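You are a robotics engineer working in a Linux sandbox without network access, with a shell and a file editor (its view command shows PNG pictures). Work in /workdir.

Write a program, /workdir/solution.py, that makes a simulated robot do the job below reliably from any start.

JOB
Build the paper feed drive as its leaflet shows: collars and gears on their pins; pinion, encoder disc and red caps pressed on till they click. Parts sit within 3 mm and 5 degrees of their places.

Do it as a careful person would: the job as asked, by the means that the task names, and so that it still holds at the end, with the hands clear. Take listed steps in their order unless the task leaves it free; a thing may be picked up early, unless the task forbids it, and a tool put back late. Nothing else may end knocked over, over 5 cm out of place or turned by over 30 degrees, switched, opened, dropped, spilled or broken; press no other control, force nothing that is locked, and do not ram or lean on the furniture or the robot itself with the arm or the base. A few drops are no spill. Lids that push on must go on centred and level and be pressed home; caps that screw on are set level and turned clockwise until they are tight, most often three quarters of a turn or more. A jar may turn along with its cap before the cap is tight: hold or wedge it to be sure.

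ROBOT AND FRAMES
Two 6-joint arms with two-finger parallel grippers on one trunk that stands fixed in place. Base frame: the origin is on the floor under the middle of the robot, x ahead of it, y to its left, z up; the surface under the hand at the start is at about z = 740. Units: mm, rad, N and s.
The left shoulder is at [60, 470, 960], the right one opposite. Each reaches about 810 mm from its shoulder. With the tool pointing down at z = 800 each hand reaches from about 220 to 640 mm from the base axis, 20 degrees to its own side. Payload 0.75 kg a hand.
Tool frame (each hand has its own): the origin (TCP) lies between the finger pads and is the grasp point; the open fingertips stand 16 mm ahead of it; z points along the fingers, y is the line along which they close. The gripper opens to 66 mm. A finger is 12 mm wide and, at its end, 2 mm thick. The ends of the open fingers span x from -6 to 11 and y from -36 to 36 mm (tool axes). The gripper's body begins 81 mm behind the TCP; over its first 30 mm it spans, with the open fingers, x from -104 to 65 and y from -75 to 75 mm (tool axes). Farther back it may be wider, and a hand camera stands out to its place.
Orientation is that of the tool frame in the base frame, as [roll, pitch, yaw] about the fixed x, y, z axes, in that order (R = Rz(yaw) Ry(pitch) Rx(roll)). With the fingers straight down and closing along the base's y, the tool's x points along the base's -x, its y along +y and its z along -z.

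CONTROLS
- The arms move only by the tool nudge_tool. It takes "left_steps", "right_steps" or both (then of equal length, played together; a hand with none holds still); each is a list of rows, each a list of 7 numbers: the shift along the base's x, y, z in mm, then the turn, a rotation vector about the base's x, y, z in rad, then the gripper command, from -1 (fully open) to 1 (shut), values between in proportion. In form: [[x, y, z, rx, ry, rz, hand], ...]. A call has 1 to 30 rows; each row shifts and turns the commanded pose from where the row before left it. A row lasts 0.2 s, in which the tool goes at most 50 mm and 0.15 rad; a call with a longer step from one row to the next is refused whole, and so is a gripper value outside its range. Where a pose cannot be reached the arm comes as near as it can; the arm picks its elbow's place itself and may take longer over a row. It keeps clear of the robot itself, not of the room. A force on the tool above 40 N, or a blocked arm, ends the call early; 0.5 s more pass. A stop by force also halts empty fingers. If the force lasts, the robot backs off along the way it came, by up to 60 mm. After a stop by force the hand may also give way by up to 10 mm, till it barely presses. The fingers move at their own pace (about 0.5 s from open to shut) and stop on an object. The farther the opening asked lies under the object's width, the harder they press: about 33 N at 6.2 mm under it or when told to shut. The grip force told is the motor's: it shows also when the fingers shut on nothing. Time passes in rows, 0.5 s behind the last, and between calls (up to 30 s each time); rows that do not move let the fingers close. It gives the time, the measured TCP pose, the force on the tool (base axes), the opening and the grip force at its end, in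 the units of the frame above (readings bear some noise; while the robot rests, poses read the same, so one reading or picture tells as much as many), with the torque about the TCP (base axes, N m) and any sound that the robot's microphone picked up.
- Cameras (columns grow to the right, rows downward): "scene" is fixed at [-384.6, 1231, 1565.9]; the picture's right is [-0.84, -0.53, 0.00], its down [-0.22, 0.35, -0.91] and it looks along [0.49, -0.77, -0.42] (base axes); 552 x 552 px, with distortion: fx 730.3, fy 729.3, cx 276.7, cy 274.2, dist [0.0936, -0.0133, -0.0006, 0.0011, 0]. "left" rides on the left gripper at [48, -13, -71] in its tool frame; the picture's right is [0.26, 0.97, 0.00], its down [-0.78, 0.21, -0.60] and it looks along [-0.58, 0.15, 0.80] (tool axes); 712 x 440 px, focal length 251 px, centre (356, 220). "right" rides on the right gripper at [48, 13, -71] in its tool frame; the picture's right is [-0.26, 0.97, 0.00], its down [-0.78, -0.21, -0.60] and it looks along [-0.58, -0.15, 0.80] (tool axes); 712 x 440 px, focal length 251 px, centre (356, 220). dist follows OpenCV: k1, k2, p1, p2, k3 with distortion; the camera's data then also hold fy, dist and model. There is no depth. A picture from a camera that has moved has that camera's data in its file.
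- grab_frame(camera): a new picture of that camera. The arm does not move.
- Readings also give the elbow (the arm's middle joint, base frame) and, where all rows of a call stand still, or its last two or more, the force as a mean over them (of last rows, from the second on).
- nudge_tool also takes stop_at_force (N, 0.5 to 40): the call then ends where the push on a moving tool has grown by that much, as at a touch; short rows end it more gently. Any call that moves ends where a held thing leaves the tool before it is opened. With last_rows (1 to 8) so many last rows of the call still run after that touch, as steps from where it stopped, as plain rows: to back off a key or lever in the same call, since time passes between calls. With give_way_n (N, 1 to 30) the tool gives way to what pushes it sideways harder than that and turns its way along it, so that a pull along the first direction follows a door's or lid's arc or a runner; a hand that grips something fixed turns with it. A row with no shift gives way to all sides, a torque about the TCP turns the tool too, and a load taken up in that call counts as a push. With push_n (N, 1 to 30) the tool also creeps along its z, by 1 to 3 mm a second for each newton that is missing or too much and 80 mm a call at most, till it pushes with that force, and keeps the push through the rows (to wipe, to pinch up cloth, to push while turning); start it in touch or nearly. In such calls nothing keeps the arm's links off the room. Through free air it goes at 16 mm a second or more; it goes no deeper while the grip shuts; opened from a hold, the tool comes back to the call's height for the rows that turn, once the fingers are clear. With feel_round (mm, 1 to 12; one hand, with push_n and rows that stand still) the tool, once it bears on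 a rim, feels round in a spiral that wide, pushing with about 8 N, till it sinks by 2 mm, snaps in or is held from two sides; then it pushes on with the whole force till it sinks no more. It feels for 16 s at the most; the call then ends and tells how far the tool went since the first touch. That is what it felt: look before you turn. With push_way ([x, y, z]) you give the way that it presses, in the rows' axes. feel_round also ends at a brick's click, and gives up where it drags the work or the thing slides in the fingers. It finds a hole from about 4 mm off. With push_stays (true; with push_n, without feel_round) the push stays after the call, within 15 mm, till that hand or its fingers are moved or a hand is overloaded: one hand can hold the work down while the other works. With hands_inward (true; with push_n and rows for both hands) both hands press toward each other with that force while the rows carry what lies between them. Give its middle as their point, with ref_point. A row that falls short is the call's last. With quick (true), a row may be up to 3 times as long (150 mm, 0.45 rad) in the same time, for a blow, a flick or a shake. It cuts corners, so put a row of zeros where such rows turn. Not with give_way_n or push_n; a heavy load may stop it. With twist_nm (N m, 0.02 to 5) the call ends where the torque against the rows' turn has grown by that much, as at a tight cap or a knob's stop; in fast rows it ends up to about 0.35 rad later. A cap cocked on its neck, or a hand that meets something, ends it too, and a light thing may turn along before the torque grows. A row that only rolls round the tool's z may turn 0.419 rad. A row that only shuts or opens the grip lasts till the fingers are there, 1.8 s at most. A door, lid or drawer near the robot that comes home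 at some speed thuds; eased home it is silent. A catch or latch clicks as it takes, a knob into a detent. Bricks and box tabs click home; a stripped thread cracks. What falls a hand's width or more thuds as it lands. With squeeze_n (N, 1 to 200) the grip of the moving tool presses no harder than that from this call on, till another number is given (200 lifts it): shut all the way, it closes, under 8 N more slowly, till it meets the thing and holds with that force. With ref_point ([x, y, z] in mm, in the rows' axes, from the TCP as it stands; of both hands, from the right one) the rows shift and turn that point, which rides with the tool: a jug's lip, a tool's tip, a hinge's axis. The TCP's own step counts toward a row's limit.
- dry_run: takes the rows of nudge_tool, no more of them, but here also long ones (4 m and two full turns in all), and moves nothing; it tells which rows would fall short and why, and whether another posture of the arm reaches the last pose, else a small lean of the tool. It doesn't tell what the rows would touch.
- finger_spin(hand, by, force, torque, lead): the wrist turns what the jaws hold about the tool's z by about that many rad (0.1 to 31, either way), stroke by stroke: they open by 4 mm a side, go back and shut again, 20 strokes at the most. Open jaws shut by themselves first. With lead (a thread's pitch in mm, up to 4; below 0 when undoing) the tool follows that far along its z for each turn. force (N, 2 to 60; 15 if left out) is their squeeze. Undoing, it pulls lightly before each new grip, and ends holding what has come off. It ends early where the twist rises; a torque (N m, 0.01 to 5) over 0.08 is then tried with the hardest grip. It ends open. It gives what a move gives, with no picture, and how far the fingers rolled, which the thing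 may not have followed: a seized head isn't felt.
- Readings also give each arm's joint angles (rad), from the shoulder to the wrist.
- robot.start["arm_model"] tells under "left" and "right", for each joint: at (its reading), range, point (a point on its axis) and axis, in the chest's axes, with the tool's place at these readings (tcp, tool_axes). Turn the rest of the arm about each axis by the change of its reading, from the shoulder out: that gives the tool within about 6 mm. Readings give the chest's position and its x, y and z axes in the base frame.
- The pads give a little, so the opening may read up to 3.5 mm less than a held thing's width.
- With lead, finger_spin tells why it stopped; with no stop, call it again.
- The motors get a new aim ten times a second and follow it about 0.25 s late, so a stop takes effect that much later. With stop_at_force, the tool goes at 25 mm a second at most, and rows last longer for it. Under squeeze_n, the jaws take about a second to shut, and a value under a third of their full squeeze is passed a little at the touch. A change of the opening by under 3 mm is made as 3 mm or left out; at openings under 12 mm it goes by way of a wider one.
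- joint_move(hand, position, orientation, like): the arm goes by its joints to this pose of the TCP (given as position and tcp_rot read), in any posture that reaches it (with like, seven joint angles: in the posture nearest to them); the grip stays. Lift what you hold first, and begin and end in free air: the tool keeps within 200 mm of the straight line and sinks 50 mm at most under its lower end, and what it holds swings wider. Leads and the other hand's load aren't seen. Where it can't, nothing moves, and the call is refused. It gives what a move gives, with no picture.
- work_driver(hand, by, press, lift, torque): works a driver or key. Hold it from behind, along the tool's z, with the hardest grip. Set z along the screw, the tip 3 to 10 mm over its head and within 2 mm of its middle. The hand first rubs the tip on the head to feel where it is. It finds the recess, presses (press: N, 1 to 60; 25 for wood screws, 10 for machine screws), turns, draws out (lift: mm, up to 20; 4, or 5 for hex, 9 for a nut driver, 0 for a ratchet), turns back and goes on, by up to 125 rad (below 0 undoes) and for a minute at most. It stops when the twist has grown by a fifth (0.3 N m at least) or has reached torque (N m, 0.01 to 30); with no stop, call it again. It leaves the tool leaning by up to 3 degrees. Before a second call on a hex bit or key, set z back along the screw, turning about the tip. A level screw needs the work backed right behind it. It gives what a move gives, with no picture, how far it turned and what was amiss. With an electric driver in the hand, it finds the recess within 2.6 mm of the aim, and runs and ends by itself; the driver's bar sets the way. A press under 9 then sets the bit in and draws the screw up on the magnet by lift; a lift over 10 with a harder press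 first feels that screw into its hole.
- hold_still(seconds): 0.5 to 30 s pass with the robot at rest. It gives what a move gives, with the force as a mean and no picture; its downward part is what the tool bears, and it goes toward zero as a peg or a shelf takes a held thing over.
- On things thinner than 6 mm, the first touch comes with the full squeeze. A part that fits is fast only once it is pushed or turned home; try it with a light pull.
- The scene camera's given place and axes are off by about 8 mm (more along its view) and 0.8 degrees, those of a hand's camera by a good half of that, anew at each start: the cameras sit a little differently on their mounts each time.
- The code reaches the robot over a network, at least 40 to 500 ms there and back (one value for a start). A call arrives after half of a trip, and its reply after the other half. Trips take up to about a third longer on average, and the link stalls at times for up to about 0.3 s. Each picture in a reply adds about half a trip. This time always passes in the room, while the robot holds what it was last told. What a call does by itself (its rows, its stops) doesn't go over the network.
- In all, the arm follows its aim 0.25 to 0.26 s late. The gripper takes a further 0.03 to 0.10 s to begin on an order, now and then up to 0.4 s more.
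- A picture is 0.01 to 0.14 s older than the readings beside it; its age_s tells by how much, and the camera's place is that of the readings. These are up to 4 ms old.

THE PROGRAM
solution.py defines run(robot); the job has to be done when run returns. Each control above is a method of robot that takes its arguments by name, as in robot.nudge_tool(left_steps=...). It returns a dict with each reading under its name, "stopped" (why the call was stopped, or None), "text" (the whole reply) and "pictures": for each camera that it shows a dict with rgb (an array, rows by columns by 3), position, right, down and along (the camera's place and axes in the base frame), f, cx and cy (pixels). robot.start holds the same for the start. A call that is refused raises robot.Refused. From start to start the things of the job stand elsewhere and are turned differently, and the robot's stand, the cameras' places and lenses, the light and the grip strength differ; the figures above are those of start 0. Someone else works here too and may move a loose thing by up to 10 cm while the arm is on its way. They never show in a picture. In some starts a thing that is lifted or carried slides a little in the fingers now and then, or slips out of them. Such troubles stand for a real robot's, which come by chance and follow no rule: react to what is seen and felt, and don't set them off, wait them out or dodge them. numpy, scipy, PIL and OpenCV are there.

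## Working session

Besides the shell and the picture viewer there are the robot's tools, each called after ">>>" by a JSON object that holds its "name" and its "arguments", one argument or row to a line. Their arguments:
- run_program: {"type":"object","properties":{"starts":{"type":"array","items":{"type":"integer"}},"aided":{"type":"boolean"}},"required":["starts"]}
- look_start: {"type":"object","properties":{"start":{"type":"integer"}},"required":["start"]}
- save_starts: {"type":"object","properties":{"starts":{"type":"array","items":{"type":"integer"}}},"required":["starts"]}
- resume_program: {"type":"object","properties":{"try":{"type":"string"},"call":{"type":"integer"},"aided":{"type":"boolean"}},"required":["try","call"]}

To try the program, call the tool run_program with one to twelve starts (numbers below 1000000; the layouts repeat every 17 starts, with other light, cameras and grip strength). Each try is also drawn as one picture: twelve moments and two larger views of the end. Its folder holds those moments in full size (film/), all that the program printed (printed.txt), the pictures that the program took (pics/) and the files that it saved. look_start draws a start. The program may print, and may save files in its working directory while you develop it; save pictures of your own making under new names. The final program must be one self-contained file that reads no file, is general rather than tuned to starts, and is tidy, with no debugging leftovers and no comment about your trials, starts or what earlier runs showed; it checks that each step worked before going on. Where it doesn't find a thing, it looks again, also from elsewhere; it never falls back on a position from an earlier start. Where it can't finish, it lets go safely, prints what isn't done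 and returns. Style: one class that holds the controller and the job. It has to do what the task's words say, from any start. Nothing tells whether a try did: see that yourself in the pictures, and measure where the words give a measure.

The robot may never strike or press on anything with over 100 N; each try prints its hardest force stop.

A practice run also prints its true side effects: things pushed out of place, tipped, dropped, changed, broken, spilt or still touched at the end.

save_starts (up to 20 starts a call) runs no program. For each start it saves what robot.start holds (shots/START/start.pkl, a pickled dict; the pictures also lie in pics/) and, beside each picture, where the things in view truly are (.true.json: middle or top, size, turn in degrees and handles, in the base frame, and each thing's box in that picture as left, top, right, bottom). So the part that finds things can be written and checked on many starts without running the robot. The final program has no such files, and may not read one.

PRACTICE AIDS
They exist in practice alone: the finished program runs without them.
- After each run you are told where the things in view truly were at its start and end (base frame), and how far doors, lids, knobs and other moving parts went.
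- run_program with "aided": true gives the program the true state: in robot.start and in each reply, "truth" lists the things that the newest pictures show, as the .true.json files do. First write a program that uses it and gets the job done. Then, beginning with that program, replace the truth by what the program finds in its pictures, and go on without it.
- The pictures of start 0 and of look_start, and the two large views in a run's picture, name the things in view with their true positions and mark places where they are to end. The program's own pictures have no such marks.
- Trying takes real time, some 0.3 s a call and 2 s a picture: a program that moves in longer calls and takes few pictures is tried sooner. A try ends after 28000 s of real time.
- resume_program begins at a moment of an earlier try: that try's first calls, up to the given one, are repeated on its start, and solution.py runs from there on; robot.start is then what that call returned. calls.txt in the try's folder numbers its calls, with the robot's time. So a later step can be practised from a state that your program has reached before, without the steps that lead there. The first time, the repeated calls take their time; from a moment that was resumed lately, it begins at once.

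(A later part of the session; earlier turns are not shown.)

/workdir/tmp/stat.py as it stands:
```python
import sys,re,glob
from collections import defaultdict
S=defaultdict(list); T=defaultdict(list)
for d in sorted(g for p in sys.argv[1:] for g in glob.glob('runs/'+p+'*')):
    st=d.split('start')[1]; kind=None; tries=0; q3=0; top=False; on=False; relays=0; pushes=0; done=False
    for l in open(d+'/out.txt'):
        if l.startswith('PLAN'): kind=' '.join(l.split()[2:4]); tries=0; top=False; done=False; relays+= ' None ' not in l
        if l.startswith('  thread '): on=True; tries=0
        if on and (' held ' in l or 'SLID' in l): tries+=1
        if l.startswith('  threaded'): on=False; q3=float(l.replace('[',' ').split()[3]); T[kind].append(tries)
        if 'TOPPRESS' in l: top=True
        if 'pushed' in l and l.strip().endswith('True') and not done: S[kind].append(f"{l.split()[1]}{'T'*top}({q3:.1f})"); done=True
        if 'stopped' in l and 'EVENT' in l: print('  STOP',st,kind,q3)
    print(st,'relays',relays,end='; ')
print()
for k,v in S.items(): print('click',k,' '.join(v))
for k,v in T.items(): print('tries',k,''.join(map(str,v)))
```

>>> {"name": "run_program", "arguments": {
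  "starts": [108,109,110,111,112,113,114,115,116,117,119,123],
  "aided": true
}}

```text
start 108: the program ran to its end; ended at 808 s after 461 calls; force stops 0; side effects: none; picture: runs/024_start108/film.png
truly, at the start (base frame, mm): white gear middle [507.0, -155.0, 755.0], turned -90.0 degrees; black gear middle [360.0, -227.0, 755.0], turned 128.0 degrees; short collar middle [570.0, 339.0, 744.0], turned 97.0 degrees; cream gear middle [500.0, 210.0, 755.0], turned -90.0 degrees; tall collar middle [357.0, 270.0, 755.0], turned -139.0 degrees; orange gear middle [350.0, -137.0, 755.0], turned -3.0 degrees; grey gear middle [472.0, 288.0, 755.0], turned -100.0 degrees; short collar middle [393.0, 156.0, 750.0], turned 27.0 degrees; green gear middle [507.0, -238.0, 755.0], turned -90.0 degrees; tall collar middle [319.0, 175.0, 755.0], turned 60.0 degrees; motor pinion middle [392.0, 111.0, 755.0], turned 169.0 degrees; encoder disc middle [402.0, 200.0, 753.0], turned 53.0 degrees; retaining cap middle [334.0, 11.0, 752.0], turned -17.0 degrees; retaining cap middle [320.0, 270.0, 752.0], turned -30.0 degrees; retaining cap middle [390.0, 28.0, 752.0], turned 111.0 degrees; retaining cap middle [413.0, -125.0, 752.0], turned -29.0 degrees
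truly, at the end (base frame, mm): white gear middle [462.0, 48.0, 765.0], turned -58.0 degrees; black gear middle [479.0, 79.0, 774.0], turned -147.0 degrees; cream gear middle [467.0, 115.0, 783.0], turned -119.0 degrees; tall collar middle [465.0, -62.0, 765.0], turned 111.0 degrees; orange gear middle [463.0, -3.0, 765.0], turned 35.0 degrees; grey gear middle [477.0, -28.0, 774.0], turned -163.0 degrees; green gear middle [465.0, -63.0, 783.0], turned -56.0 degrees; encoder disc middle [474.0, 21.0, 781.0], turned 13.0 degrees; retaining cap middle [461.0, 48.0, 781.0], turned 6.0 degrees; retaining cap middle [467.0, 115.0, 799.0], turned 130.0 degrees; retaining cap middle [463.0, -3.0, 781.0], turned 104.0 degrees; retaining cap middle [480.0, 80.0, 790.0], turned 6.0 degrees; retaining cap middle [465.0, -62.0, 799.0], turned -86.0 degrees; retaining cap middle [477.0, -28.0, 790.0], turned -174.0 degrees; waste ink beaker middle [620.0, -415.0, 778.0], turned -90.0 degrees; printer plug middle [650.0, -553.0, 778.0], turned -90.0 degrees
END 807.8 18

start 109: the program ran to its end; ended at 803 s after 420 calls; force stops 0; side effects: none; picture: runs/024_start109/film.png
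truly, at the start (base frame, mm): white gear middle [441.0, -112.0, 755.0], turned 115.0 degrees; black gear middle [370.0, -110.0, 755.0], turned -90.0 degrees; short collar middle [334.0, 260.0, 750.0], turned -43.0 degrees; cream gear middle [450.0, 260.0, 755.0], turned -90.0 degrees; tall collar middle [480.0, 393.0, 749.0], turned 121.0 degrees; orange gear middle [325.0, -199.0, 755.0], turned -163.0 degrees; grey gear middle [462.0, 335.0, 755.0], turned -90.0 degrees; short collar middle [342.0, 154.0, 750.0], turned 27.0 degrees; green gear middle [433.0, -207.0, 755.0], turned -50.0 degrees; tall collar middle [358.0, 394.0, 749.0], turned -32.0 degrees; motor pinion middle [285.0, 274.0, 755.0], turned -12.0 degrees; encoder disc middle [305.0, 210.0, 753.0], turned -93.0 degrees; retaining cap middle [279.0, 364.0, 752.0], turned 155.0 degrees; retaining cap middle [275.0, 51.0, 752.0], turned -126.0 degrees; retaining cap middle [370.0, -170.0, 752.0], turned -9.0 degrees; retaining cap middle [273.0, -167.0, 752.0], turned -28.0 degrees
truly, at the end (base frame, mm): white gear middle [411.0, 98.0, 765.0], turned 145.0 degrees; black gear middle [430.0, 129.0, 774.0], turned -41.0 degrees; cream gear middle [417.0, 165.0, 783.0], turned -117.0 degrees; orange gear middle [413.0, 47.0, 765.0], turned -80.0 degrees; grey gear middle [427.0, 22.0, 774.0], turned -153.0 degrees; green gear middle [415.0, -12.0, 783.0], turned -11.0 degrees; encoder disc middle [424.0, 70.0, 781.0], turned 177.0 degrees; retaining cap middle [411.0, 98.0, 781.0], turned 46.0 degrees; retaining cap middle [430.0, 129.0, 790.0], turned 32.0 degrees; retaining cap middle [427.0, 22.0, 790.0], turned 69.0 degrees; retaining cap middle [415.0, -12.0, 799.0], turned -164.0 degrees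; retaining cap middle [413.0, 46.0, 781.0], turned 101.0 degrees; retaining cap middle [417.0, 165.0, 799.0], turned -70.0 degrees; waste ink beaker middle [570.0, -365.0, 778.0], turned -90.0 degrees; printer plug middle [600.0, -503.0, 778.0], turned -90.0 degrees; yellow bottle cap middle [709.0, -351.0, 858.0], turned -76.0 degrees
END 803.2 18

start 110: the program ran to its end; ended at 1027 s after 551 calls; force stops 0; side effects: none; picture: runs/024_start110/film.png
truly, at the start (base frame, mm): white gear middle [557.0, -155.0, 755.0], turned -90.0 degrees; black gear middle [479.0, -205.0, 755.0], turned -62.0 degrees; short collar middle [508.0, 311.0, 750.0], turned -62.0 degrees; cream gear middle [550.0, 210.0, 755.0], turned -90.0 degrees; tall collar middle [431.0, 64.0, 755.0], turned 54.0 degrees; orange gear middle [427.0, 15.0, 755.0], turned 127.0 degrees; grey gear middle [562.0, 285.0, 755.0], turned -90.0 degrees; short collar middle [372.0, 150.0, 750.0], turned -44.0 degrees; green gear middle [557.0, -238.0, 755.0], turned -90.0 degrees; tall collar middle [454.0, 265.0, 755.0], turned -96.0 degrees; motor pinion middle [385.0, 99.0, 755.0], turned 25.0 degrees; encoder disc middle [433.0, 163.0, 753.0], turned -100.0 degrees; retaining cap middle [379.0, 292.0, 752.0], turned -35.0 degrees; retaining cap middle [621.0, 257.0, 746.0], turned -7.0 degrees; retaining cap middle [391.0, -244.0, 752.0], turned -3.0 degrees; retaining cap middle [372.0, 234.0, 752.0], turned -56.0 degrees
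truly, at the end (base frame, mm): white gear middle [511.0, 48.0, 765.0], turned -59.0 degrees; black gear middle [529.0, 80.0, 774.0], turned 0.0 degrees; cream gear middle [516.0, 115.0, 783.0], turned -108.0 degrees; tall collar middle [514.0, -62.0, 765.0], turned 41.0 degrees; orange gear middle [513.0, -3.0, 765.0], turned 121.0 degrees; grey gear middle [527.0, -27.0, 774.0], turned -146.0 degrees; green gear middle [514.0, -62.0, 783.0], turned -65.0 degrees; tall collar middle [516.0, 115.0, 765.0], turned -129.0 degrees; motor pinion middle [524.0, 21.0, 765.0], turned -69.0 degrees; encoder disc middle [524.0, 21.0, 782.0], turned -131.0 degrees; retaining cap middle [513.0, -3.0, 781.0], turned -104.0 degrees; retaining cap middle [517.0, 115.0, 799.0], turned -23.0 degrees; retaining cap middle [515.0, -62.0, 799.0], turned 31.0 degrees; retaining cap middle [511.0, 48.0, 781.0], turned -86.0 degrees; retaining cap middle [529.0, 80.0, 790.0], turned 83.0 degrees; retaining cap middle [527.0, -28.0, 790.0], turned -96.0 degrees
t=424 the black gear is no longer where it was
t=1022 the encoder disc is down on its pin but has not clicked
END 1026.7 18

start 111: the program ran to its end; ended at 1003 s after 527 calls; force stops 0; side effects: none; picture: runs/024_start111/film.png
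truly, at the start (base frame, mm): white gear middle [607.0, -105.0, 755.0], turned -90.0 degrees; black gear middle [520.0, -110.0, 755.0], turned -90.0 degrees; short collar middle [442.0, 387.0, 744.0], turned -144.0 degrees; cream gear middle [600.0, 260.0, 755.0], turned -90.0 degrees; tall collar middle [469.0, 240.0, 755.0], turned 118.0 degrees; orange gear middle [512.0, -188.0, 755.0], turned 141.0 degrees; grey gear middle [549.0, 342.0, 755.0], turned 33.0 degrees; short collar middle [668.0, 343.0, 744.0], turned -154.0 degrees; green gear middle [607.0, -188.0, 755.0], turned -90.0 degrees; tall collar middle [430.0, 286.0, 755.0], turned 37.0 degrees; motor pinion middle [454.0, 73.0, 755.0], turned 156.0 degrees; encoder disc middle [466.0, 191.0, 753.0], turned -4.0 degrees; retaining cap middle [498.0, 304.0, 752.0], turned -139.0 degrees; retaining cap middle [459.0, -29.0, 752.0], turned 31.0 degrees; retaining cap middle [467.0, -70.0, 752.0], turned 7.0 degrees; retaining cap middle [488.0, -24.0, 752.0], turned 92.0 degrees
truly, at the end (base frame, mm): white gear middle [561.0, 99.0, 765.0], turned -62.0 degrees; black gear middle [580.0, 130.0, 774.0], turned -55.0 degrees; cream gear middle [567.0, 165.0, 783.0], turned -101.0 degrees; tall collar middle [565.0, -12.0, 765.0], turned 74.0 degrees; orange gear middle [563.0, 47.0, 765.0], turned 178.0 degrees; grey gear middle [577.0, 22.0, 774.0], turned -21.0 degrees; green gear middle [565.0, -12.0, 783.0], turned -61.0 degrees; tall collar middle [567.0, 165.0, 765.0], turned 11.0 degrees; motor pinion middle [574.0, 71.0, 765.0], turned 110.0 degrees; encoder disc middle [574.0, 71.0, 781.0], turned -36.0 degrees; retaining cap middle [577.0, 22.0, 790.0], turned 173.0 degrees; retaining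 cap middle [563.0, 47.0, 781.0], turned 29.0 degrees; retaining cap middle [579.0, 130.0, 790.0], turned 30.0 degrees; retaining cap middle [561.0, 98.0, 781.0], turned 101.0 degrees; retaining cap middle [567.0, 165.0, 799.0], turned -91.0 degrees; retaining cap middle [565.0, -12.0, 799.0], turned -48.0 degrees
END 1002.7 18

start 112: the program ran to its end; ended at 830 s after 442 calls; force stops 0; side effects: none; picture: runs/024_start112/film.png
truly, at the start (base frame, mm): white gear middle [507.0, -155.0, 755.0], turned -90.0 degrees; black gear middle [384.0, -160.0, 755.0], turned -94.0 degrees; short collar middle [324.0, 313.0, 750.0], turned -151.0 degrees; cream gear middle [389.0, 214.0, 755.0], turned -91.0 degrees; tall collar middle [569.0, 299.0, 749.0], turned -14.0 degrees; orange gear middle [365.0, -262.0, 755.0], turned 74.0 degrees; grey gear middle [512.0, 285.0, 755.0], turned -90.0 degrees; short collar middle [336.0, 54.0, 750.0], turned 42.0 degrees; green gear middle [529.0, -238.0, 755.0], turned -120.0 degrees; tall collar middle [322.0, 151.0, 755.0], turned 40.0 degrees; motor pinion middle [389.0, -87.0, 755.0], turned 42.0 degrees; encoder disc middle [383.0, 25.0, 753.0], turned 78.0 degrees; retaining cap middle [413.0, 277.0, 752.0], turned -104.0 degrees; retaining cap middle [366.0, 147.0, 752.0], turned -91.0 degrees; retaining cap middle [332.0, -33.0, 752.0], turned 93.0 degrees; retaining cap middle [432.0, -247.0, 752.0], turned -11.0 degrees
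truly, at the end (base frame, mm): white gear middle [461.0, 48.0, 765.0], turned -58.0 degrees; black gear middle [479.0, 80.0, 774.0], turned -18.0 degrees; cream gear middle [467.0, 115.0, 783.0], turned -116.0 degrees; tall collar middle [467.0, 115.0, 765.0], turned -29.0 degrees; orange gear middle [463.0, -3.0, 765.0], turned 133.0 degrees; grey gear middle [477.0, -28.0, 774.0], turned -147.0 degrees; green gear middle [465.0, -62.0, 783.0], turned -86.0 degrees; tall collar middle [465.0, -62.0, 765.0], turned 158.0 degrees; encoder disc middle [474.0, 21.0, 781.0], turned 77.0 degrees; retaining cap middle [461.0, 48.0, 781.0], turned -163.0 degrees; retaining cap middle [480.0, 80.0, 790.0], turned -153.0 degrees; retaining cap middle [465.0, -62.0, 799.0], turned 87.0 degrees; retaining cap middle [477.0, -28.0, 790.0], turned 42.0 degrees; retaining cap middle [463.0, -3.0, 781.0], turned 66.0 degrees; retaining cap middle [467.0, 115.0, 799.0], turned -36.0 degrees; waste ink beaker middle [620.0, -415.0, 778.0], turned -90.0 degrees
t=677 the retaining cap is no longer where it was
END 830.0 18

start 113: the program ran to its end; ended at 1483 s after 656 calls; force stops 1, the hardest at 40 N; side effects: none; picture: runs/024_start113/film.png
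truly, at the start (base frame, mm): white gear middle [435.0, -151.0, 755.0], turned -136.0 degrees; black gear middle [528.0, -233.0, 755.0], turned -171.0 degrees; short collar middle [504.0, 154.0, 750.0], turned -15.0 degrees; cream gear middle [600.0, 160.0, 755.0], turned -90.0 degrees; tall collar middle [468.0, 344.0, 749.0], turned -142.0 degrees; orange gear middle [619.0, -316.0, 755.0], turned -131.0 degrees; grey gear middle [612.0, 235.0, 755.0], turned -90.0 degrees; short collar middle [435.0, 221.0, 750.0], turned -177.0 degrees; green gear middle [436.0, -300.0, 755.0], turned -172.0 degrees; tall collar middle [571.0, 231.0, 755.0], turned -10.0 degrees; motor pinion middle [478.0, 199.0, 755.0], turned 177.0 degrees; encoder disc middle [530.0, 198.0, 753.0], turned 23.0 degrees; retaining cap middle [498.0, -120.0, 752.0], turned 90.0 degrees; retaining cap middle [493.0, -15.0, 752.0], turned -179.0 degrees; retaining cap middle [602.0, -263.0, 752.0], turned -92.0 degrees; retaining cap middle [420.0, -39.0, 752.0], turned -100.0 degrees
truly, at the end (base frame, mm): white gear middle [561.0, -2.0, 765.0], turned -111.0 degrees; black gear middle [579.0, 29.0, 774.0], turned -172.0 degrees; cream gear middle [566.0, 64.0, 783.0], turned -106.0 degrees; tall collar middle [567.0, 65.0, 765.0], turned 158.0 degrees; orange gear middle [563.0, -53.0, 765.0], turned -91.0 degrees; grey gear middle [577.0, -78.0, 774.0], turned -70.0 degrees; green gear middle [564.0, -113.0, 783.0], turned -132.0 degrees; tall collar middle [565.0, -112.0, 765.0], turned -56.0 degrees; encoder disc middle [574.0, -30.0, 781.0], turned -23.0 degrees; retaining cap middle [565.0, -113.0, 799.0], turned 96.0 degrees; retaining cap middle [563.0, -54.0, 781.0], turned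 179.0 degrees; retaining cap middle [577.0, -78.0, 790.0], turned -61.0 degrees; retaining cap middle [566.0, 64.0, 799.0], turned -132.0 degrees; retaining cap middle [561.0, -2.0, 781.0], turned -120.0 degrees; retaining cap middle [579.0, 29.0, 790.0], turned -5.0 degrees; waste ink beaker middle [720.0, -465.0, 778.0], turned -90.0 degrees
END 1482.6 18

start 114: the program ran to its end; ended at 930 s after 503 calls; force stops 0; side effects: none; picture: runs/024_start114/film.png
truly, at the start (base frame, mm): white gear middle [607.0, -105.0, 755.0], turned -90.0 degrees; black gear middle [514.0, -127.0, 755.0], turned 5.0 degrees; short collar middle [419.0, 315.0, 750.0], turned -97.0 degrees; cream gear middle [600.0, 260.0, 755.0], turned -90.0 degrees; tall collar middle [501.0, 391.0, 749.0], turned 87.0 degrees; orange gear middle [458.0, -17.0, 755.0], turned 23.0 degrees; grey gear middle [612.0, 335.0, 755.0], turned -90.0 degrees; short collar middle [482.0, 361.0, 750.0], turned 37.0 degrees; green gear middle [624.0, -200.0, 755.0], turned -136.0 degrees; tall collar middle [478.0, 313.0, 755.0], turned -64.0 degrees; motor pinion middle [467.0, 119.0, 755.0], turned -33.0 degrees; encoder disc middle [443.0, 236.0, 753.0], turned 129.0 degrees; retaining cap middle [464.0, 32.0, 752.0], turned -148.0 degrees; retaining cap middle [420.0, 98.0, 752.0], turned -46.0 degrees; retaining cap middle [600.0, 395.0, 746.0], turned 63.0 degrees; retaining cap middle [496.0, 34.0, 752.0], turned 175.0 degrees
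truly, at the end (base frame, mm): white gear middle [562.0, 98.0, 765.0], turned -59.0 degrees; black gear middle [580.0, 130.0, 774.0], turned 41.0 degrees; cream gear middle [566.0, 165.0, 783.0], turned -99.0 degrees; tall collar middle [567.0, 165.0, 765.0], turned -9.0 degrees; orange gear middle [563.0, 47.0, 765.0], turned 34.0 degrees; grey gear middle [577.0, 22.0, 774.0], turned -142.0 degrees; green gear middle [564.0, -12.0, 783.0], turned -104.0 degrees; tall collar middle [565.0, -12.0, 765.0], turned -117.0 degrees; motor pinion middle [574.0, 71.0, 765.0], turned -82.0 degrees; encoder disc middle [574.0, 71.0, 781.0], turned 85.0 degrees; retaining cap middle [561.0, 98.0, 781.0], turned -139.0 degrees; retaining cap middle [580.0, 130.0, 790.0], turned -60.0 degrees; retaining cap middle [567.0, 165.0, 799.0], turned -36.0 degrees; retaining cap middle [563.0, 47.0, 781.0], turned 163.0 degrees; retaining cap middle [565.0, -12.0, 799.0], turned 137.0 degrees; retaining cap middle [577.0, 22.0, 790.0], turned 11.0 degrees
END 930.1 18

start 115: the program ran to its end; ended at 856 s after 455 calls; force stops 0; side effects: none; picture: runs/024_start115/film.png
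truly, at the start (base frame, mm): white gear middle [313.0, -77.0, 755.0], turned -92.0 degrees; black gear middle [370.0, -160.0, 755.0], turned -90.0 degrees; short collar middle [411.0, 308.0, 750.0], turned 158.0 degrees; cream gear middle [450.0, 210.0, 755.0], turned -90.0 degrees; tall collar middle [517.0, 257.0, 749.0], turned 47.0 degrees; orange gear middle [289.0, -176.0, 755.0], turned -62.0 degrees; grey gear middle [462.0, 285.0, 755.0], turned -90.0 degrees; short collar middle [289.0, 303.0, 750.0], turned -133.0 degrees; green gear middle [457.0, -238.0, 755.0], turned -90.0 degrees; tall collar middle [346.0, 64.0, 755.0], turned -137.0 degrees; motor pinion middle [372.0, 190.0, 755.0], turned -90.0 degrees; encoder disc middle [300.0, 220.0, 753.0], turned 96.0 degrees; retaining cap middle [291.0, 175.0, 752.0], turned 29.0 degrees; retaining cap middle [327.0, 150.0, 752.0], turned 162.0 degrees; retaining cap middle [279.0, 337.0, 746.0], turned -109.0 degrees; retaining cap middle [336.0, -253.0, 752.0], turned 50.0 degrees
truly, at the end (base frame, mm): white gear middle [412.0, 48.0, 765.0], turned 4.0 degrees; black gear middle [430.0, 80.0, 774.0], turned -12.0 degrees; cream gear middle [417.0, 115.0, 783.0], turned -116.0 degrees; orange gear middle [413.0, -3.0, 765.0], turned 43.0 degrees; grey gear middle [427.0, -28.0, 774.0], turned -148.0 degrees; green gear middle [415.0, -62.0, 783.0], turned -56.0 degrees; motor pinion middle [424.0, 21.0, 765.0], turned -144.0 degrees; encoder disc middle [300.0, 221.0, 753.0], turned 96.0 degrees; retaining cap middle [415.0, -62.0, 799.0], turned -35.0 degrees; retaining cap middle [430.0, 80.0, 790.0], turned 85.0 degrees; retaining cap middle [280.0, 337.0, 746.0], turned -109.0 degrees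; retaining cap middle [427.0, -28.0, 790.0], turned 116.0 degrees; retaining cap middle [413.0, -3.0, 781.0], turned 40.0 degrees; retaining cap middle [412.0, 48.0, 781.0], turned -132.0 degrees; waste ink beaker middle [570.0, -415.0, 778.0], turned -90.0 degrees; printer plug middle [600.0, -553.0, 778.0], turned -90.0 degrees
t=678 there is no room to take the retaining cap this way
t=694 there is no room to take the retaining cap this way
t=720 the fingers did not close on the retaining cap
t=749 the fingers did not close on the retaining cap
t=775 the fingers did not close on the retaining cap
t=800 the fingers did not close on the retaining cap
t=817 there is no room to take the retaining cap this way
t=827 there is no room to take the retaining cap this way
t=837 there is no room to take the retaining cap this way
t=848 there is no room to take the retaining cap this way
t=856 not done: the retaining cap on the cream pin
t=856 not done: the encoder disc on the motor pin
END 855.6 16

start 116: the program ran to its end; ended at 444 s after 194 calls; force stops 0; side effects: none; picture: runs/024_start116/film.png
truly, at the start (base frame, mm): white gear middle [609.0, -200.0, 755.0], turned 91.0 degrees; black gear middle [603.0, -113.0, 755.0], turned 76.0 degrees; short collar middle [476.0, 255.0, 750.0], turned 149.0 degrees; cream gear middle [525.0, 310.0, 755.0], turned 96.0 degrees; tall collar middle [551.0, 256.0, 755.0], turned -108.0 degrees; orange gear middle [538.0, -157.0, 755.0], turned -170.0 degrees; grey gear middle [612.0, 335.0, 755.0], turned -90.0 degrees; short collar middle [478.0, 104.0, 750.0], turned 49.0 degrees; green gear middle [442.0, -172.0, 755.0], turned -48.0 degrees; tall collar middle [429.0, 132.0, 755.0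], turned 174.0 degrees; motor pinion middle [646.0, 397.0, 747.0], turned -40.0 degrees; encoder disc middle [431.0, 255.0, 753.0], turned -40.0 degrees; retaining cap middle [475.0, 209.0, 752.0], turned 19.0 degrees; retaining cap middle [430.0, 15.0, 752.0], turned -9.0 degrees; retaining cap middle [444.0, 336.0, 752.0], turned 78.0 degrees; retaining cap middle [434.0, -33.0, 752.0], turned -37.0 degrees
truly, at the end (base frame, mm): white gear middle [609.0, -200.0, 755.0], turned 91.0 degrees; black gear middle [603.0, -113.0, 755.0], turned 76.0 degrees; short collar middle [476.0, 255.0, 750.0], turned 149.0 degrees; cream gear middle [525.0, 310.0, 755.0], turned 96.0 degrees; tall collar middle [551.0, 256.0, 755.0], turned -108.0 degrees; orange gear middle [538.0, -157.0, 755.0], turned -170.0 degrees; grey gear middle [612.0, 335.0, 755.0], turned -90.0 degrees; short collar middle [478.0, 104.0, 750.0], turned 49.0 degrees; green gear middle [442.0, -172.0, 755.0], turned -48.0 degrees; tall collar middle [429.0, 132.0, 755.0], turned 174.0 degrees; motor pinion middle [646.0, 397.0, 747.0], turned -40.0 degrees; encoder disc middle [431.0, 255.0, 753.0], turned -40.0 degrees; retaining cap middle [475.0, 209.0, 752.0], turned 19.0 degrees; retaining cap middle [430.0, 15.0, 752.0], turned -9.0 degrees; retaining cap middle [444.0, 336.0, 752.0], turned 78.0 degrees; retaining cap middle [434.0, -33.0, 752.0], turned -37.0 degrees
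t=90 there is no room to take the motor pinion this way
t=94 no way was found to take the motor pinion to its pin
t=149 no way was found to take the motor pinion to its pin
t=200 no way was found to take the motor pinion to its pin
t=259 there is no room to take the motor pinion this way
t=264 no way was found to take the motor pinion to its pin
t=318 no way was found to take the motor pinion to its pin
t=378 there is no room to take the motor pinion this way
t=382 no way was found to take the motor pinion to its pin
t=438 no way was found to take the motor pinion to its pin
t=444 not done: the motor pinion on the motor pin
t=444 not done: the orange gear on the orange pin
t=444 not done: the white gear on the white pin
t=444 not done: the short collar on the black pin
t=444 not done: the short collar on the grey pin
t=444 not done: the tall collar on the green pin
t=444 not done: the tall collar on the cream pin
t=444 not done: the grey gear on the grey pin
t=444 not done: the black gear on the black pin
t=444 not done: the green gear on the green pin
t=444 not done: the cream gear on the cream pin
t=444 not done: the retaining cap on the orange pin
t=444 not done: the retaining cap on the white pin
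t=444 not done: the retaining cap on the black pin
t=444 not done: the retaining cap on the grey pin
t=444 not done: the retaining cap on the green pin
t=444 not done: the retaining cap on the cream pin
t=444 not done: the encoder disc on the motor pin
END 444.3 0

start 117: the program ran to its end; ended at 809 s after 420 calls; force stops 0; side effects: none; picture: runs/024_start117/film.png
truly, at the start (base frame, mm): white gear middle [442.0, -147.0, 755.0], turned 171.0 degrees; black gear middle [313.0, -223.0, 755.0], turned 76.0 degrees; short collar middle [384.0, 253.0, 750.0], turned 157.0 degrees; cream gear middle [450.0, 210.0, 755.0], turned -90.0 degrees; tall collar middle [348.0, 318.0, 755.0], turned 135.0 degrees; orange gear middle [377.0, -245.0, 755.0], turned -90.0 degrees; grey gear middle [462.0, 285.0, 755.0], turned -90.0 degrees; short collar middle [278.0, 84.0, 750.0], turned 113.0 degrees; green gear middle [471.0, -261.0, 755.0], turned -81.0 degrees; tall collar middle [338.0, 28.0, 755.0], turned 95.0 degrees; motor pinion middle [285.0, 115.0, 755.0], turned 5.0 degrees; encoder disc middle [294.0, 276.0, 753.0], turned 60.0 degrees; retaining cap middle [417.0, 305.0, 752.0], turned 79.0 degrees; retaining cap middle [353.0, 187.0, 752.0], turned 38.0 degrees; retaining cap middle [297.0, -61.0, 752.0], turned -47.0 degrees; retaining cap middle [277.0, -4.0, 752.0], turned -51.0 degrees
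truly, at the end (base frame, mm): white gear middle [411.0, 48.0, 765.0], turned -166.0 degrees; black gear middle [430.0, 80.0, 774.0], turned -168.0 degrees; cream gear middle [417.0, 115.0, 783.0], turned -109.0 degrees; tall collar middle [415.0, -63.0, 765.0], turned 25.0 degrees; orange gear middle [413.0, -4.0, 765.0], turned -43.0 degrees; grey gear middle [427.0, -28.0, 774.0], turned -148.0 degrees; green gear middle [415.0, -62.0, 783.0], turned -37.0 degrees; tall collar middle [417.0, 114.0, 765.0], turned 124.0 degrees; encoder disc middle [424.0, 20.0, 781.0], turned -65.0 degrees; retaining cap middle [413.0, -3.0, 781.0], turned 21.0 degrees; retaining cap middle [411.0, 48.0, 781.0], turned -29.0 degrees; retaining cap middle [430.0, 80.0, 790.0], turned 27.0 degrees; retaining cap middle [417.0, 115.0, 799.0], turned 92.0 degrees; retaining cap middle [427.0, -28.0, 790.0], turned 172.0 degrees; retaining cap middle [415.0, -62.0, 799.0], turned 71.0 degrees; waste ink beaker middle [570.0, -415.0, 778.0], turned -90.0 degrees
END 809.0 18

start 119: the program ran to its end; ended at 1019 s after 523 calls; force stops 0; side effects: none; picture: runs/024_start119/film.png
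truly, at the start (base frame, mm): white gear middle [391.0, -246.0, 755.0], turned 90.0 degrees; black gear middle [466.0, -196.0, 755.0], turned 8.0 degrees; short collar middle [476.0, 147.0, 750.0], turned 32.0 degrees; cream gear middle [550.0, 160.0, 755.0], turned -90.0 degrees; tall collar middle [565.0, 290.0, 749.0], turned -122.0 degrees; orange gear middle [401.0, -157.0, 755.0], turned -95.0 degrees; grey gear middle [562.0, 235.0, 755.0], turned -90.0 degrees; short collar middle [407.0, 251.0, 750.0], turned -25.0 degrees; green gear middle [534.0, -292.0, 755.0], turned -18.0 degrees; tall collar middle [441.0, 178.0, 755.0], turned -19.0 degrees; motor pinion middle [511.0, 240.0, 755.0], turned 9.0 degrees; encoder disc middle [432.0, 100.0, 753.0], turned -83.0 degrees; retaining cap middle [542.0, -221.0, 752.0], turned 164.0 degrees; retaining cap middle [423.0, 216.0, 752.0], turned -16.0 degrees; retaining cap middle [467.0, 227.0, 752.0], turned -155.0 degrees; retaining cap middle [406.0, 164.0, 752.0], turned 38.0 degrees
truly, at the end (base frame, mm): white gear middle [511.0, -2.0, 765.0], turned 139.0 degrees; black gear middle [529.0, 29.0, 774.0], turned 51.0 degrees; cream gear middle [516.0, 65.0, 783.0], turned -99.0 degrees; tall collar middle [517.0, 64.0, 765.0], turned 133.0 degrees; orange gear middle [513.0, -54.0, 765.0], turned -72.0 degrees; grey gear middle [527.0, -78.0, 774.0], turned -169.0 degrees; green gear middle [514.0, -113.0, 783.0], turned 14.0 degrees; tall collar middle [514.0, -113.0, 765.0], turned -65.0 degrees; motor pinion middle [524.0, -30.0, 765.0], turned -78.0 degrees; encoder disc middle [524.0, -30.0, 781.0], turned -98.0 degrees; retaining cap middle [527.0, -78.0, 790.0], turned 180.0 degrees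; retaining cap middle [517.0, 64.0, 799.0], turned -48.0 degrees; retaining cap middle [529.0, 29.0, 790.0], turned 158.0 degrees; retaining cap middle [515.0, -112.0, 799.0], turned 15.0 degrees; retaining cap middle [511.0, -2.0, 781.0], turned 170.0 degrees; retaining cap middle [513.0, -54.0, 781.0], turned 152.0 degrees
t=393 the tall collar is no longer where it was
END 1019.3 18

start 123: the program ran to its end; ended at 1114 s after 561 calls; force stops 1, the hardest at 40 N; side effects: none; picture: runs/024_start123/film.png
truly, at the start (base frame, mm): white gear middle [481.0, -139.0, 755.0], turned -176.0 degrees; black gear middle [520.0, -210.0, 755.0], turned -90.0 degrees; short collar middle [506.0, 196.0, 750.0], turned 33.0 degrees; cream gear middle [600.0, 160.0, 755.0], turned -90.0 degrees; tall collar middle [551.0, 250.0, 755.0], turned 180.0 degrees; orange gear middle [515.0, -284.0, 755.0], turned 64.0 degrees; grey gear middle [601.0, 249.0, 755.0], turned 178.0 degrees; short collar middle [426.0, 66.0, 750.0], turned 73.0 degrees; green gear middle [607.0, -288.0, 755.0], turned -90.0 degrees; tall collar middle [581.0, 209.0, 755.0], turned 174.0 degrees; motor pinion middle [469.0, 41.0, 755.0], turned 93.0 degrees; encoder disc middle [460.0, 107.0, 753.0], turned 170.0 degrees; retaining cap middle [543.0, 190.0, 752.0], turned -98.0 degrees; retaining cap middle [421.0, -209.0, 752.0], turned -171.0 degrees; retaining cap middle [445.0, 236.0, 752.0], turned -171.0 degrees; retaining cap middle [444.0, -54.0, 752.0], turned 88.0 degrees
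truly, at the end (base frame, mm): white gear middle [561.0, -3.0, 765.0], turned -147.0 degrees; black gear middle [580.0, 29.0, 774.0], turned -90.0 degrees; cream gear middle [567.0, 64.0, 783.0], turned -112.0 degrees; tall collar middle [566.0, 64.0, 765.0], turned 143.0 degrees; orange gear middle [563.0, -54.0, 765.0], turned 111.0 degrees; grey gear middle [577.0, -79.0, 774.0], turned -161.0 degrees; green gear middle [565.0, -113.0, 783.0], turned -74.0 degrees; tall collar middle [565.0, -113.0, 765.0], turned 139.0 degrees; encoder disc middle [574.0, -30.0, 781.0], turned 126.0 degrees; retaining cap middle [580.0, 29.0, 790.0], turned -127.0 degrees; retaining cap middle [577.0, -79.0, 790.0], turned -153.0 degrees; retaining cap middle [567.0, 64.0, 799.0], turned 156.0 degrees; retaining cap middle [563.0, -54.0, 781.0], turned 94.0 degrees; retaining cap middle [561.0, -3.0, 781.0], turned -82.0 degrees; retaining cap middle [565.0, -113.0, 799.0], turned -29.0 degrees; waste ink beaker middle [720.0, -465.0, 778.0], turned -90.0 degrees
END 1114.0 18
```

```bash
cd /workdir; python3 tmp/stat.py 024; grep -n "" runs/024_start110/out.txt | tail -85 | grep -v " miss " | cut -c1-170
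```

```text
108 relays 0; 109 relays 0; 110 relays 3; 111 relays 4; 112 relays 2;   STOP 113 encoder disc 0.7
113 relays 5; 114 relays 3; 115 relays 10; 116 relays 3; 117 relays 0; 119 relays 4;   STOP 123 encoder disc 0.65
123 relays 3; 
click motor pinion 22(0.0) 12(0.0) 19(0.0) 22(0.0) 19(0.0) 16T(0.7) 16(0.0) 22(0.0) 16(0.0) 22(0.0) 16T(0.8)
click retaining cap 12(1.6) 12(1.2) 7(1.1) 7(0.9) 7(1.4) 12(1.4) 12(1.9) 7(1.5) 12(1.7) 12(1.8) 12(1.3) 12(1.5) 4.0(1.5) 7(1.0) 7(1.1) 7(1.3) 12(1.1) 12(1.3) 7(1.4) 12(1.0) 7(1.2) 12(1.2) 7(1.0) 12(0.9) 7(1.6) 12(1.2) 12(1.5) 12(1.5) 7(1.3) 12(1.3) 12(1.0) 12(1.0) 12(1.0) 12(0.8) 12(1.1) 7(1.3) 7(1.4) 12(1.0) 12(1.2) 12(1.2) 7(1.0) 7(1.0) 7(1.8) 12(1.4) 7(1.5) 12(1.7) 12(1.4) 7(1.8) 7(1.4) 12(1.6) 12(1.6) 12(1.2) 12(1.6) 7(1.3) 7(1.0) 12(1.1) 7(1.1) 12(1.2) 12(1.5) 12(1.1) 7(1.0) 12(0.9) 7(0.9) 12(1.0) 12(1.2)
click encoder disc 12(1.6) 16(1.9) 16(1.5) 16T(0.7) 19(1.2) 22(1.8) 25T(0.7)
tries motor pinion 11221411142
tries orange gear 11111211112
tries white gear 11111111111
tries short collar 1111211111112111112111
tries tall collar 1211112111111111111131
tries grey gear 11121111112
tries black gear 21111111221
tries green gear 11111111111
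tries cream gear 41341111111
tries retaining cap 11121211111111111111111111111111161111131111111111111311111111211
tries encoder disc 1121141111
588:   look#112 l 1025 0.63 [0.12 0.35 0.56] [ 0.05 -0.04  0.01]
589:    SEATED retaining cap 0.6 True
590:ADVANCE call 472
591:PLAN t=889 encoder disc [  0.07 -10.05  27.7 ] left 0.21 [-91.69 133.42   7.01] lean 0.47 [ 0.89  0.62  1.81 -0.79  0.56 -1.46] None 0.0 
593:   look#113 l 576 0.64 [ 0.12  0.23 -0.32] [ 0.06 -0.02 -0.19]
595:   look#114 l 263 0.55 [ 0.08 -0.2  -0.19] [-0.02 -0.03 -0.12]
597:      moved [-0.65  0.68  0.21] F [-0.3 -0.5 -1.6] load 
598:   look#115 l 118 0.59 [ 0.54 -0.3   0.51] [-0.07 -0.09 -0.03]
599:    held 12.6 0.77 [ 0.11  0.39 -0.05] [0.01 0.  ] at [ 3.35  0.15 13.65]
600:  thread motor
602:   look#116 l 482 0.71 [-1.15 -0.41 -0.74] [-0.18  0.33  0.36]
603:    held 12.6 0.51 [-0.09 -0.05 -0.03] [0.08 0.01] at [ 3.26  0.19 13.64]
607:      moved [-0.52 -0.68  3.3 ] F [-7.1  7.2 -0.5] load [ -1.02 -10.25  35.03]
608:      pushed 2.5 [-1.01  0.2  -2.8 ] F [-7.1  8.   6.6] 12.6 load [-0.92 -9.85 34.91] False
609:      moved [ 1.76 -1.27  2.27] F [ 7.4 -7.8 -0.6] load [  1.31 -10.9   46.04]
610:   look#117 l 481 0.68 [-0.14  0.3  -0.53] [ 0.02  0.04 -0.05]
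611:    held 12.6 0.47 [ 0.01 -0.01 -0.03] [ 0.06 -0.01] at [ 3.26  0.2  13.67]
614:      moved [ 0.55 -0.58  1.03] F [ 0.5  1.4 -0.8] load [-0.26 -9.74 32.76]
615:      moved [-0.1  -0.18  1.36] F [-7.3  7.2 -0.9] load [ -0.03 -10.17  29.04]
616:      pushed 7 [-0.56  0.35 -0.04] F [ 2.9 -3.1  6.7] 12.6 load [-0.48 -9.67 27.65] False
617:      pushed 12 [-0.63  0.3  -0.17] F [ 11.8 -13.6  13.3] 12.6 load [-0.49 -9.64 27.53] False
618:      pushed 16 [-0.88  0.45 -0.24] F [ 9.1 -8.8 12.8] 12.6 load [-0.81 -9.53 27.44] False
619:      pushed 19 [-0.91  0.52 -0.22] F [ 6.2 -4.6 15.7] 12.6 load [-0.88 -9.46 27.43] False
620:      pushed 22 [-0.96  0.5  -0.4 ] F [ 4.3 -2.3 19.9] 12.6 load [-0.96 -9.37 27.21] False
621:  threaded [ 0.82  0.91  1.08 -0.2   0.67 -2.76]
622:      moved [ 0.47 -1.21  0.97] F [ 6.1 -6.  -1.6] load 
624:   look#118 l 968 0.62 [ 0.33 -0.12  0.96] [-0.07 -0.1  -0.15]
625:    SEATED encoder disc 1.4 False
626:  TOPPRESS
628:   look#119 l 505 0.69 [ 0.35 -0.35  0.59] [-0.1  -0.05  0.05]
631:      moved [ 0.89 -0.15  4.75] F [ 3.2 -3.4 -0.3] load 
632:      pushed 8 [-1.46  2.28  1.14] F [ 1.9 -1.5  9.8] 0.0 load  False
633:      pushed 16 [-2.32  3.05  0.57] F [-2.   3.2 18.4] 0.0 load  False
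634:      pushed 21 [-2.42  3.06  0.37] F [ 1.5 -0.5 25. ] 0.0 load  False
635:      pushed 25 [-2.41  3.07  0.16] F [ 16.2 -15.4  28.2] 0.0 load  False
636:      pushed 28 [-2.41  3.07  0.06] F [ 16.1 -17.2  30.9] 0.0 load  False
637:      pushed 31 [-2.96  3.53 -0.01] F [ 13.1 -13.3  31.4] 0.0 load  False
638:      moved [-0.08 -0.41  3.18] F [-7.1  8.1 -1.6] load 
640:   look#120 l 986 0.6 [-0.02  0.46 -0.55] [ 0.08  0.01 -0.13]
641:    SEATED encoder disc 2.0 False
642:  TOPPRESS
644:   look#121 l 506 0.67 [-0.39  0.08 -0.39] [0.01 0.14 0.03]
647:      moved [-0.08 -0.3   2.51] F [-1.2  1.8 -1.4] load 
648:      pushed 8 [-1.55  0.78 -0.45] F [ 1.8 -2.2 10.8] 0.0 load  False
649:      pushed 16 [-2.05  1.32 -1.06] F [ 12.2 -12.8  22.2] 0.0 load  False
650:      pushed 21 [-3.25  2.14 -1.1 ] F [ 6.9 -7.  23.3] 0.0 load  False
651:      pushed 25 [-3.59  2.54 -1.48] F [ 4.1 -3.3 29.4] 0.0 load  False
652:      moved [-0.53 -0.5  -0.42] F [ 4.  -4.6 -1.5] load 
654:   look#122 l 986 0.62 [ 0.42 -0.16  0.68] [-0.05 -0.06 -0.1 ]
655:    SEATED encoder disc 0.9 False
656:  TOPPRESS
658:   look#123 l 521 0.64 [-0.29  0.01 -0.79] [-0.01  0.12  0.12]
660:      moved [ 0.66 -1.04  3.89] F [ 0.8 -0.6 -0.6] load 
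661:      pushed 8 [-0.79  0.05  1.27] F [ 4.3 -2.7 10.8] 0.0 load  False
662:      pushed 16 [-2.19  1.53  0.52] F [ 3.2 -4.2 19.4] 0.0 load  False
663:      pushed 21 [-2.25  1.47  0.29] F [ 13.  -13.3  23.6] 0.0 load  False
664:      pushed 25 [-2.69  1.85  0.11] F [ 2.7 -2.7 27.6] 0.0 load  False
665:      pushed 28 [-3.34  2.32 -0.26] F [ 5.6 -6.2 31.3] 0.0 load  False
666:      moved [ 0.27 -0.3   0.47] F [  9.  -10.2  -2.7] load 
668:   look#124 l 993 0.6 [0.23 0.4  0.36] [ 0.09 -0.03 -0.14]
669:    SEATED encoder disc 2.0 False
670:TROUBLE the encoder disc is down on its pin but has not clicked
672:END 1026.7 18
```

```bash
cd /workdir; grep -v " miss " runs/024_start116/out.txt | grep -n "pinion\|TROUBLE\|PLAN" | cut -c1-200 | head -30; echo; grep -v " miss " runs/024_start115/out.txt | tail -75 | head -45 | cut -c1-200
```

```text
39:    new motor pinion [ 70.13 317.63   1.69] LYING [0.64 0.77 0.  ] True 0.84 0.59
40:PLAN t=80 motor pinion [  0.07 -10.05   9.7 ] left 1.03 [ 70.13 317.63   1.69] lean 0.15 [ 0.18  1.08  0.78 -0.16  1.22  1.13] [-137.1   96.     0. ] -1.57 -1.5707963267948966
42:TROUBLE there is no room to take the motor pinion this way
45:TROUBLE no way was found to take the motor pinion to its pin
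57:    new motor pinion [ 72.47 318.     1.71] LYING [0.63 0.77 0.  ] True 0.87 0.55
58:TROUBLE no way was found to take the motor pinion to its pin
71:    new motor pinion [ 70.6  316.94   1.7 ] LYING [0.64 0.77 0.  ] True 0.86 0.7
72:TROUBLE no way was found to take the motor pinion to its pin
84:    new motor pinion [ 69.93 317.74   1.69] LYING [0.64 0.77 0.  ] True 0.83 0.59
85:PLAN t=249 motor pinion [  0.07 -10.05   9.7 ] left 1.04 [ 69.93 317.74   1.69] lean 0.15 [ 0.18  1.08  0.79 -0.16  1.22  1.12] [-137.1   96.     0. ] -1.57 -1.5707963267948966
87:TROUBLE there is no room to take the motor pinion this way
90:TROUBLE no way was found to take the motor pinion to its pin
102:    new motor pinion [ 70.19 317.78   1.69] LYING [0.65 0.76 0.  ] True 0.79 0.62
103:TROUBLE no way was found to take the motor pinion to its pin
115:    new motor pinion [ 70.42 317.09   1.7 ] LYING [0.63 0.78 0.  ] True 0.9 0.69
116:PLAN t=368 motor pinion [  0.07 -10.05   9.7 ] left 1.07 [ 70.42 317.09   1.7 ] lean 0.15 [ 0.18  1.08  0.78 -0.16  1.22  1.14] [-137.1   96.     0. ] -1.57 -1.5707963267948966
118:TROUBLE there is no room to take the motor pinion this way
121:TROUBLE no way was found to take the motor pinion to its pin
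133:    new motor pinion [ 70.83 316.9    1.69] LYING [0.63 0.78 0.  ] True 0.89 0.71
134:TROUBLE no way was found to take the motor pinion to its pin
135:TROUBLE not done: the motor pinion on the motor pin
136:TROUBLE not done: the orange gear on the orange pin
137:TROUBLE not done: the white gear on the white pin
138:TROUBLE not done: the short collar on the black pin
139:TROUBLE not done: the short collar on the grey pin
140:TROUBLE not done: the tall collar on the green pin
141:TROUBLE not done: the tall collar on the cream pin
142:TROUBLE not done: the grey gear on the grey pin
143:TROUBLE not done: the black gear on the black pin
144:TROUBLE not done: the green gear on the green pin

PLAN t=666 retaining cap [-7.24 84.64 46.7 ] left 1.18 [-147.02  307.91   -0.01] lean 0.0 [ 0.57  0.23  2.5  -0.02  0.41 -2.54] [ 14.9 192.    0. ] 0.0 0.0
   look#94 l 54 0.77 [-2.35  1.27 -0.69] [0.26 0.43 0.02]
   look#95 l 42 0.55 [ 0.1  -0.08  0.02] [-0.   -0.01  0.01]
TROUBLE there is no room to take the retaining cap this way
      moved [-0.49  0.6   0.29] F [-3.4  1.8 -0.5] load 
ADVANCE call 374
PLAN t=683 retaining cap [-7.24 84.64 46.7 ] left 0.9 [-144.2   308.22   -0.04] lean 0.3 [ 0.71  0.33  2.34 -0.37  0.69  2.6 ] [ 14.9 192.    0. ] 0.0 0.0
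   look#96 l 32 0.46 [-0.8   0.61 -0.03] [0.1  0.11 0.19]
TROUBLE there is no room to take the retaining cap this way
      moved [0.1  0.66 0.32] F [ 1.2 -1.  -1.6] load 
ADVANCE call 379
PLAN t=698 retaining cap [-7.24 84.64 46.7 ] left 0.52 [-147.44  305.94   -0.06] lean 0.0 [ 0.57  0.24  2.49 -0.03  0.41 -2.54] [ 14.9 192.    0. ] 0.0 0.0
   look#97 l 54 0.75 [ 0.87 -0.42  0.31] [-0.09 -0.17 -0.07]
   look#98 l 41 0.56 [ 0.01 -0.05  0.08] [-0.01 -0.01  0.  ]
      moved [-0.93  0.46  0.15] F [-4.3  1.8 -1.1] load 
TROUBLE the fingers did not close on the retaining cap
      moved [-0.43  0.59  0.23] F [-3.3  2.5 -1.2] load 
ADVANCE call 390
   look#99 l 596 0.58 [ 0.36 -1.88  0.27] [-0.49  0.    0.06]
    new retaining cap [-146.67  305.84   -0.01] up False 0.9 0.85
   look#100 l 62 0.77 [-2.41  0.36 -1.26] [ 0.06  0.26 -0.15]
    new retaining cap [-146.29  305.62   -0.01] up True 0.85 0.78
PLAN t=734 retaining cap [-7.24 84.64 46.7 ] left 0.46 [-146.29  305.62   -0.01] lean 0.0 [ 0.57  0.24  2.48 -0.03  0.42 -2.54] [ 14.9 192.    0. ] 0.0 0.0
   look#101 l 53 0.73 [-0.89  1.21 -0.95] [ 0.2   0.12 -0.05]
   look#102 l 43 0.67 [-0.03  0.15 -0.27] [0.02 0.04 0.06]
      moved [-0.44 -0.32  0.25] F [-2.8  1.1 -1.7] load 
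TROUBLE the fingers did not close on the retaining cap
      moved [-0.04 -0.27 -0.71] F [ 1.2 -2.  -2.2] load 
ADVANCE call 404
   look#103 l 191 0.62 [ 0.51 -1.27  1.48] [-0.53 -0.26  0.18]
    new retaining cap [-146.73  306.87   -0.01] up True 0.99 0.81
PLAN t=758 retaining cap [-7.24 84.64 46.7 ] left 0.75 [-146.73  306.87   -0.01] lean 0.0 [ 0.57  0.24  2.49 -0.03  0.42 -2.55] [ 14.9 192.    0. ] 0.0 0.0
   look#104 l 55 0.74 [-1.11  0.75 -0.34] [ 0.17  0.19 -0.23]
   look#105 l 42 0.62 [ 0.2  -0.14 -0.01] [ 0.   -0.01  0.02]
      moved [-0.1  -0.27 -0.17] F [-1.2 -0.5 -3.6] load 
TROUBLE the fingers did not close on the retaining cap
      moved [-0.66 -0.   -0.69] F [ 1.6 -0.7 -1.7] load 
ADVANCE call 416
   look#106 l 32 0.86 [-0.21 -0.76 -0.21] [-0.19 -0.02 -0.03]
    new retaining cap [-145.55  306.72   -0.  ] up True 0.87 0.75
PLAN t=784 retaining cap [-7.24 84.64 46.7 ] left 0.69 [-145.55  306.72   -0.  ] lean 0.0 [ 0.56  0.24  2.48 -0.03  0.42 -2.55] [ 14.9 192.    0. ] 0.0 0.0
   look#107 l 56 0.76 [-0.47  0.57 -0.42] [ 0.12  0.06 -0.11]
   look#108 l 42 0.63 [ 0.17 -0.17  0.1 ] [-0.   -0.03 -0.01]
      moved [ 0.48 -0.84  0.2 ] F [-1.   0.2 -2.9] load 
TROUBLE the fingers did not close on the retaining cap
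```

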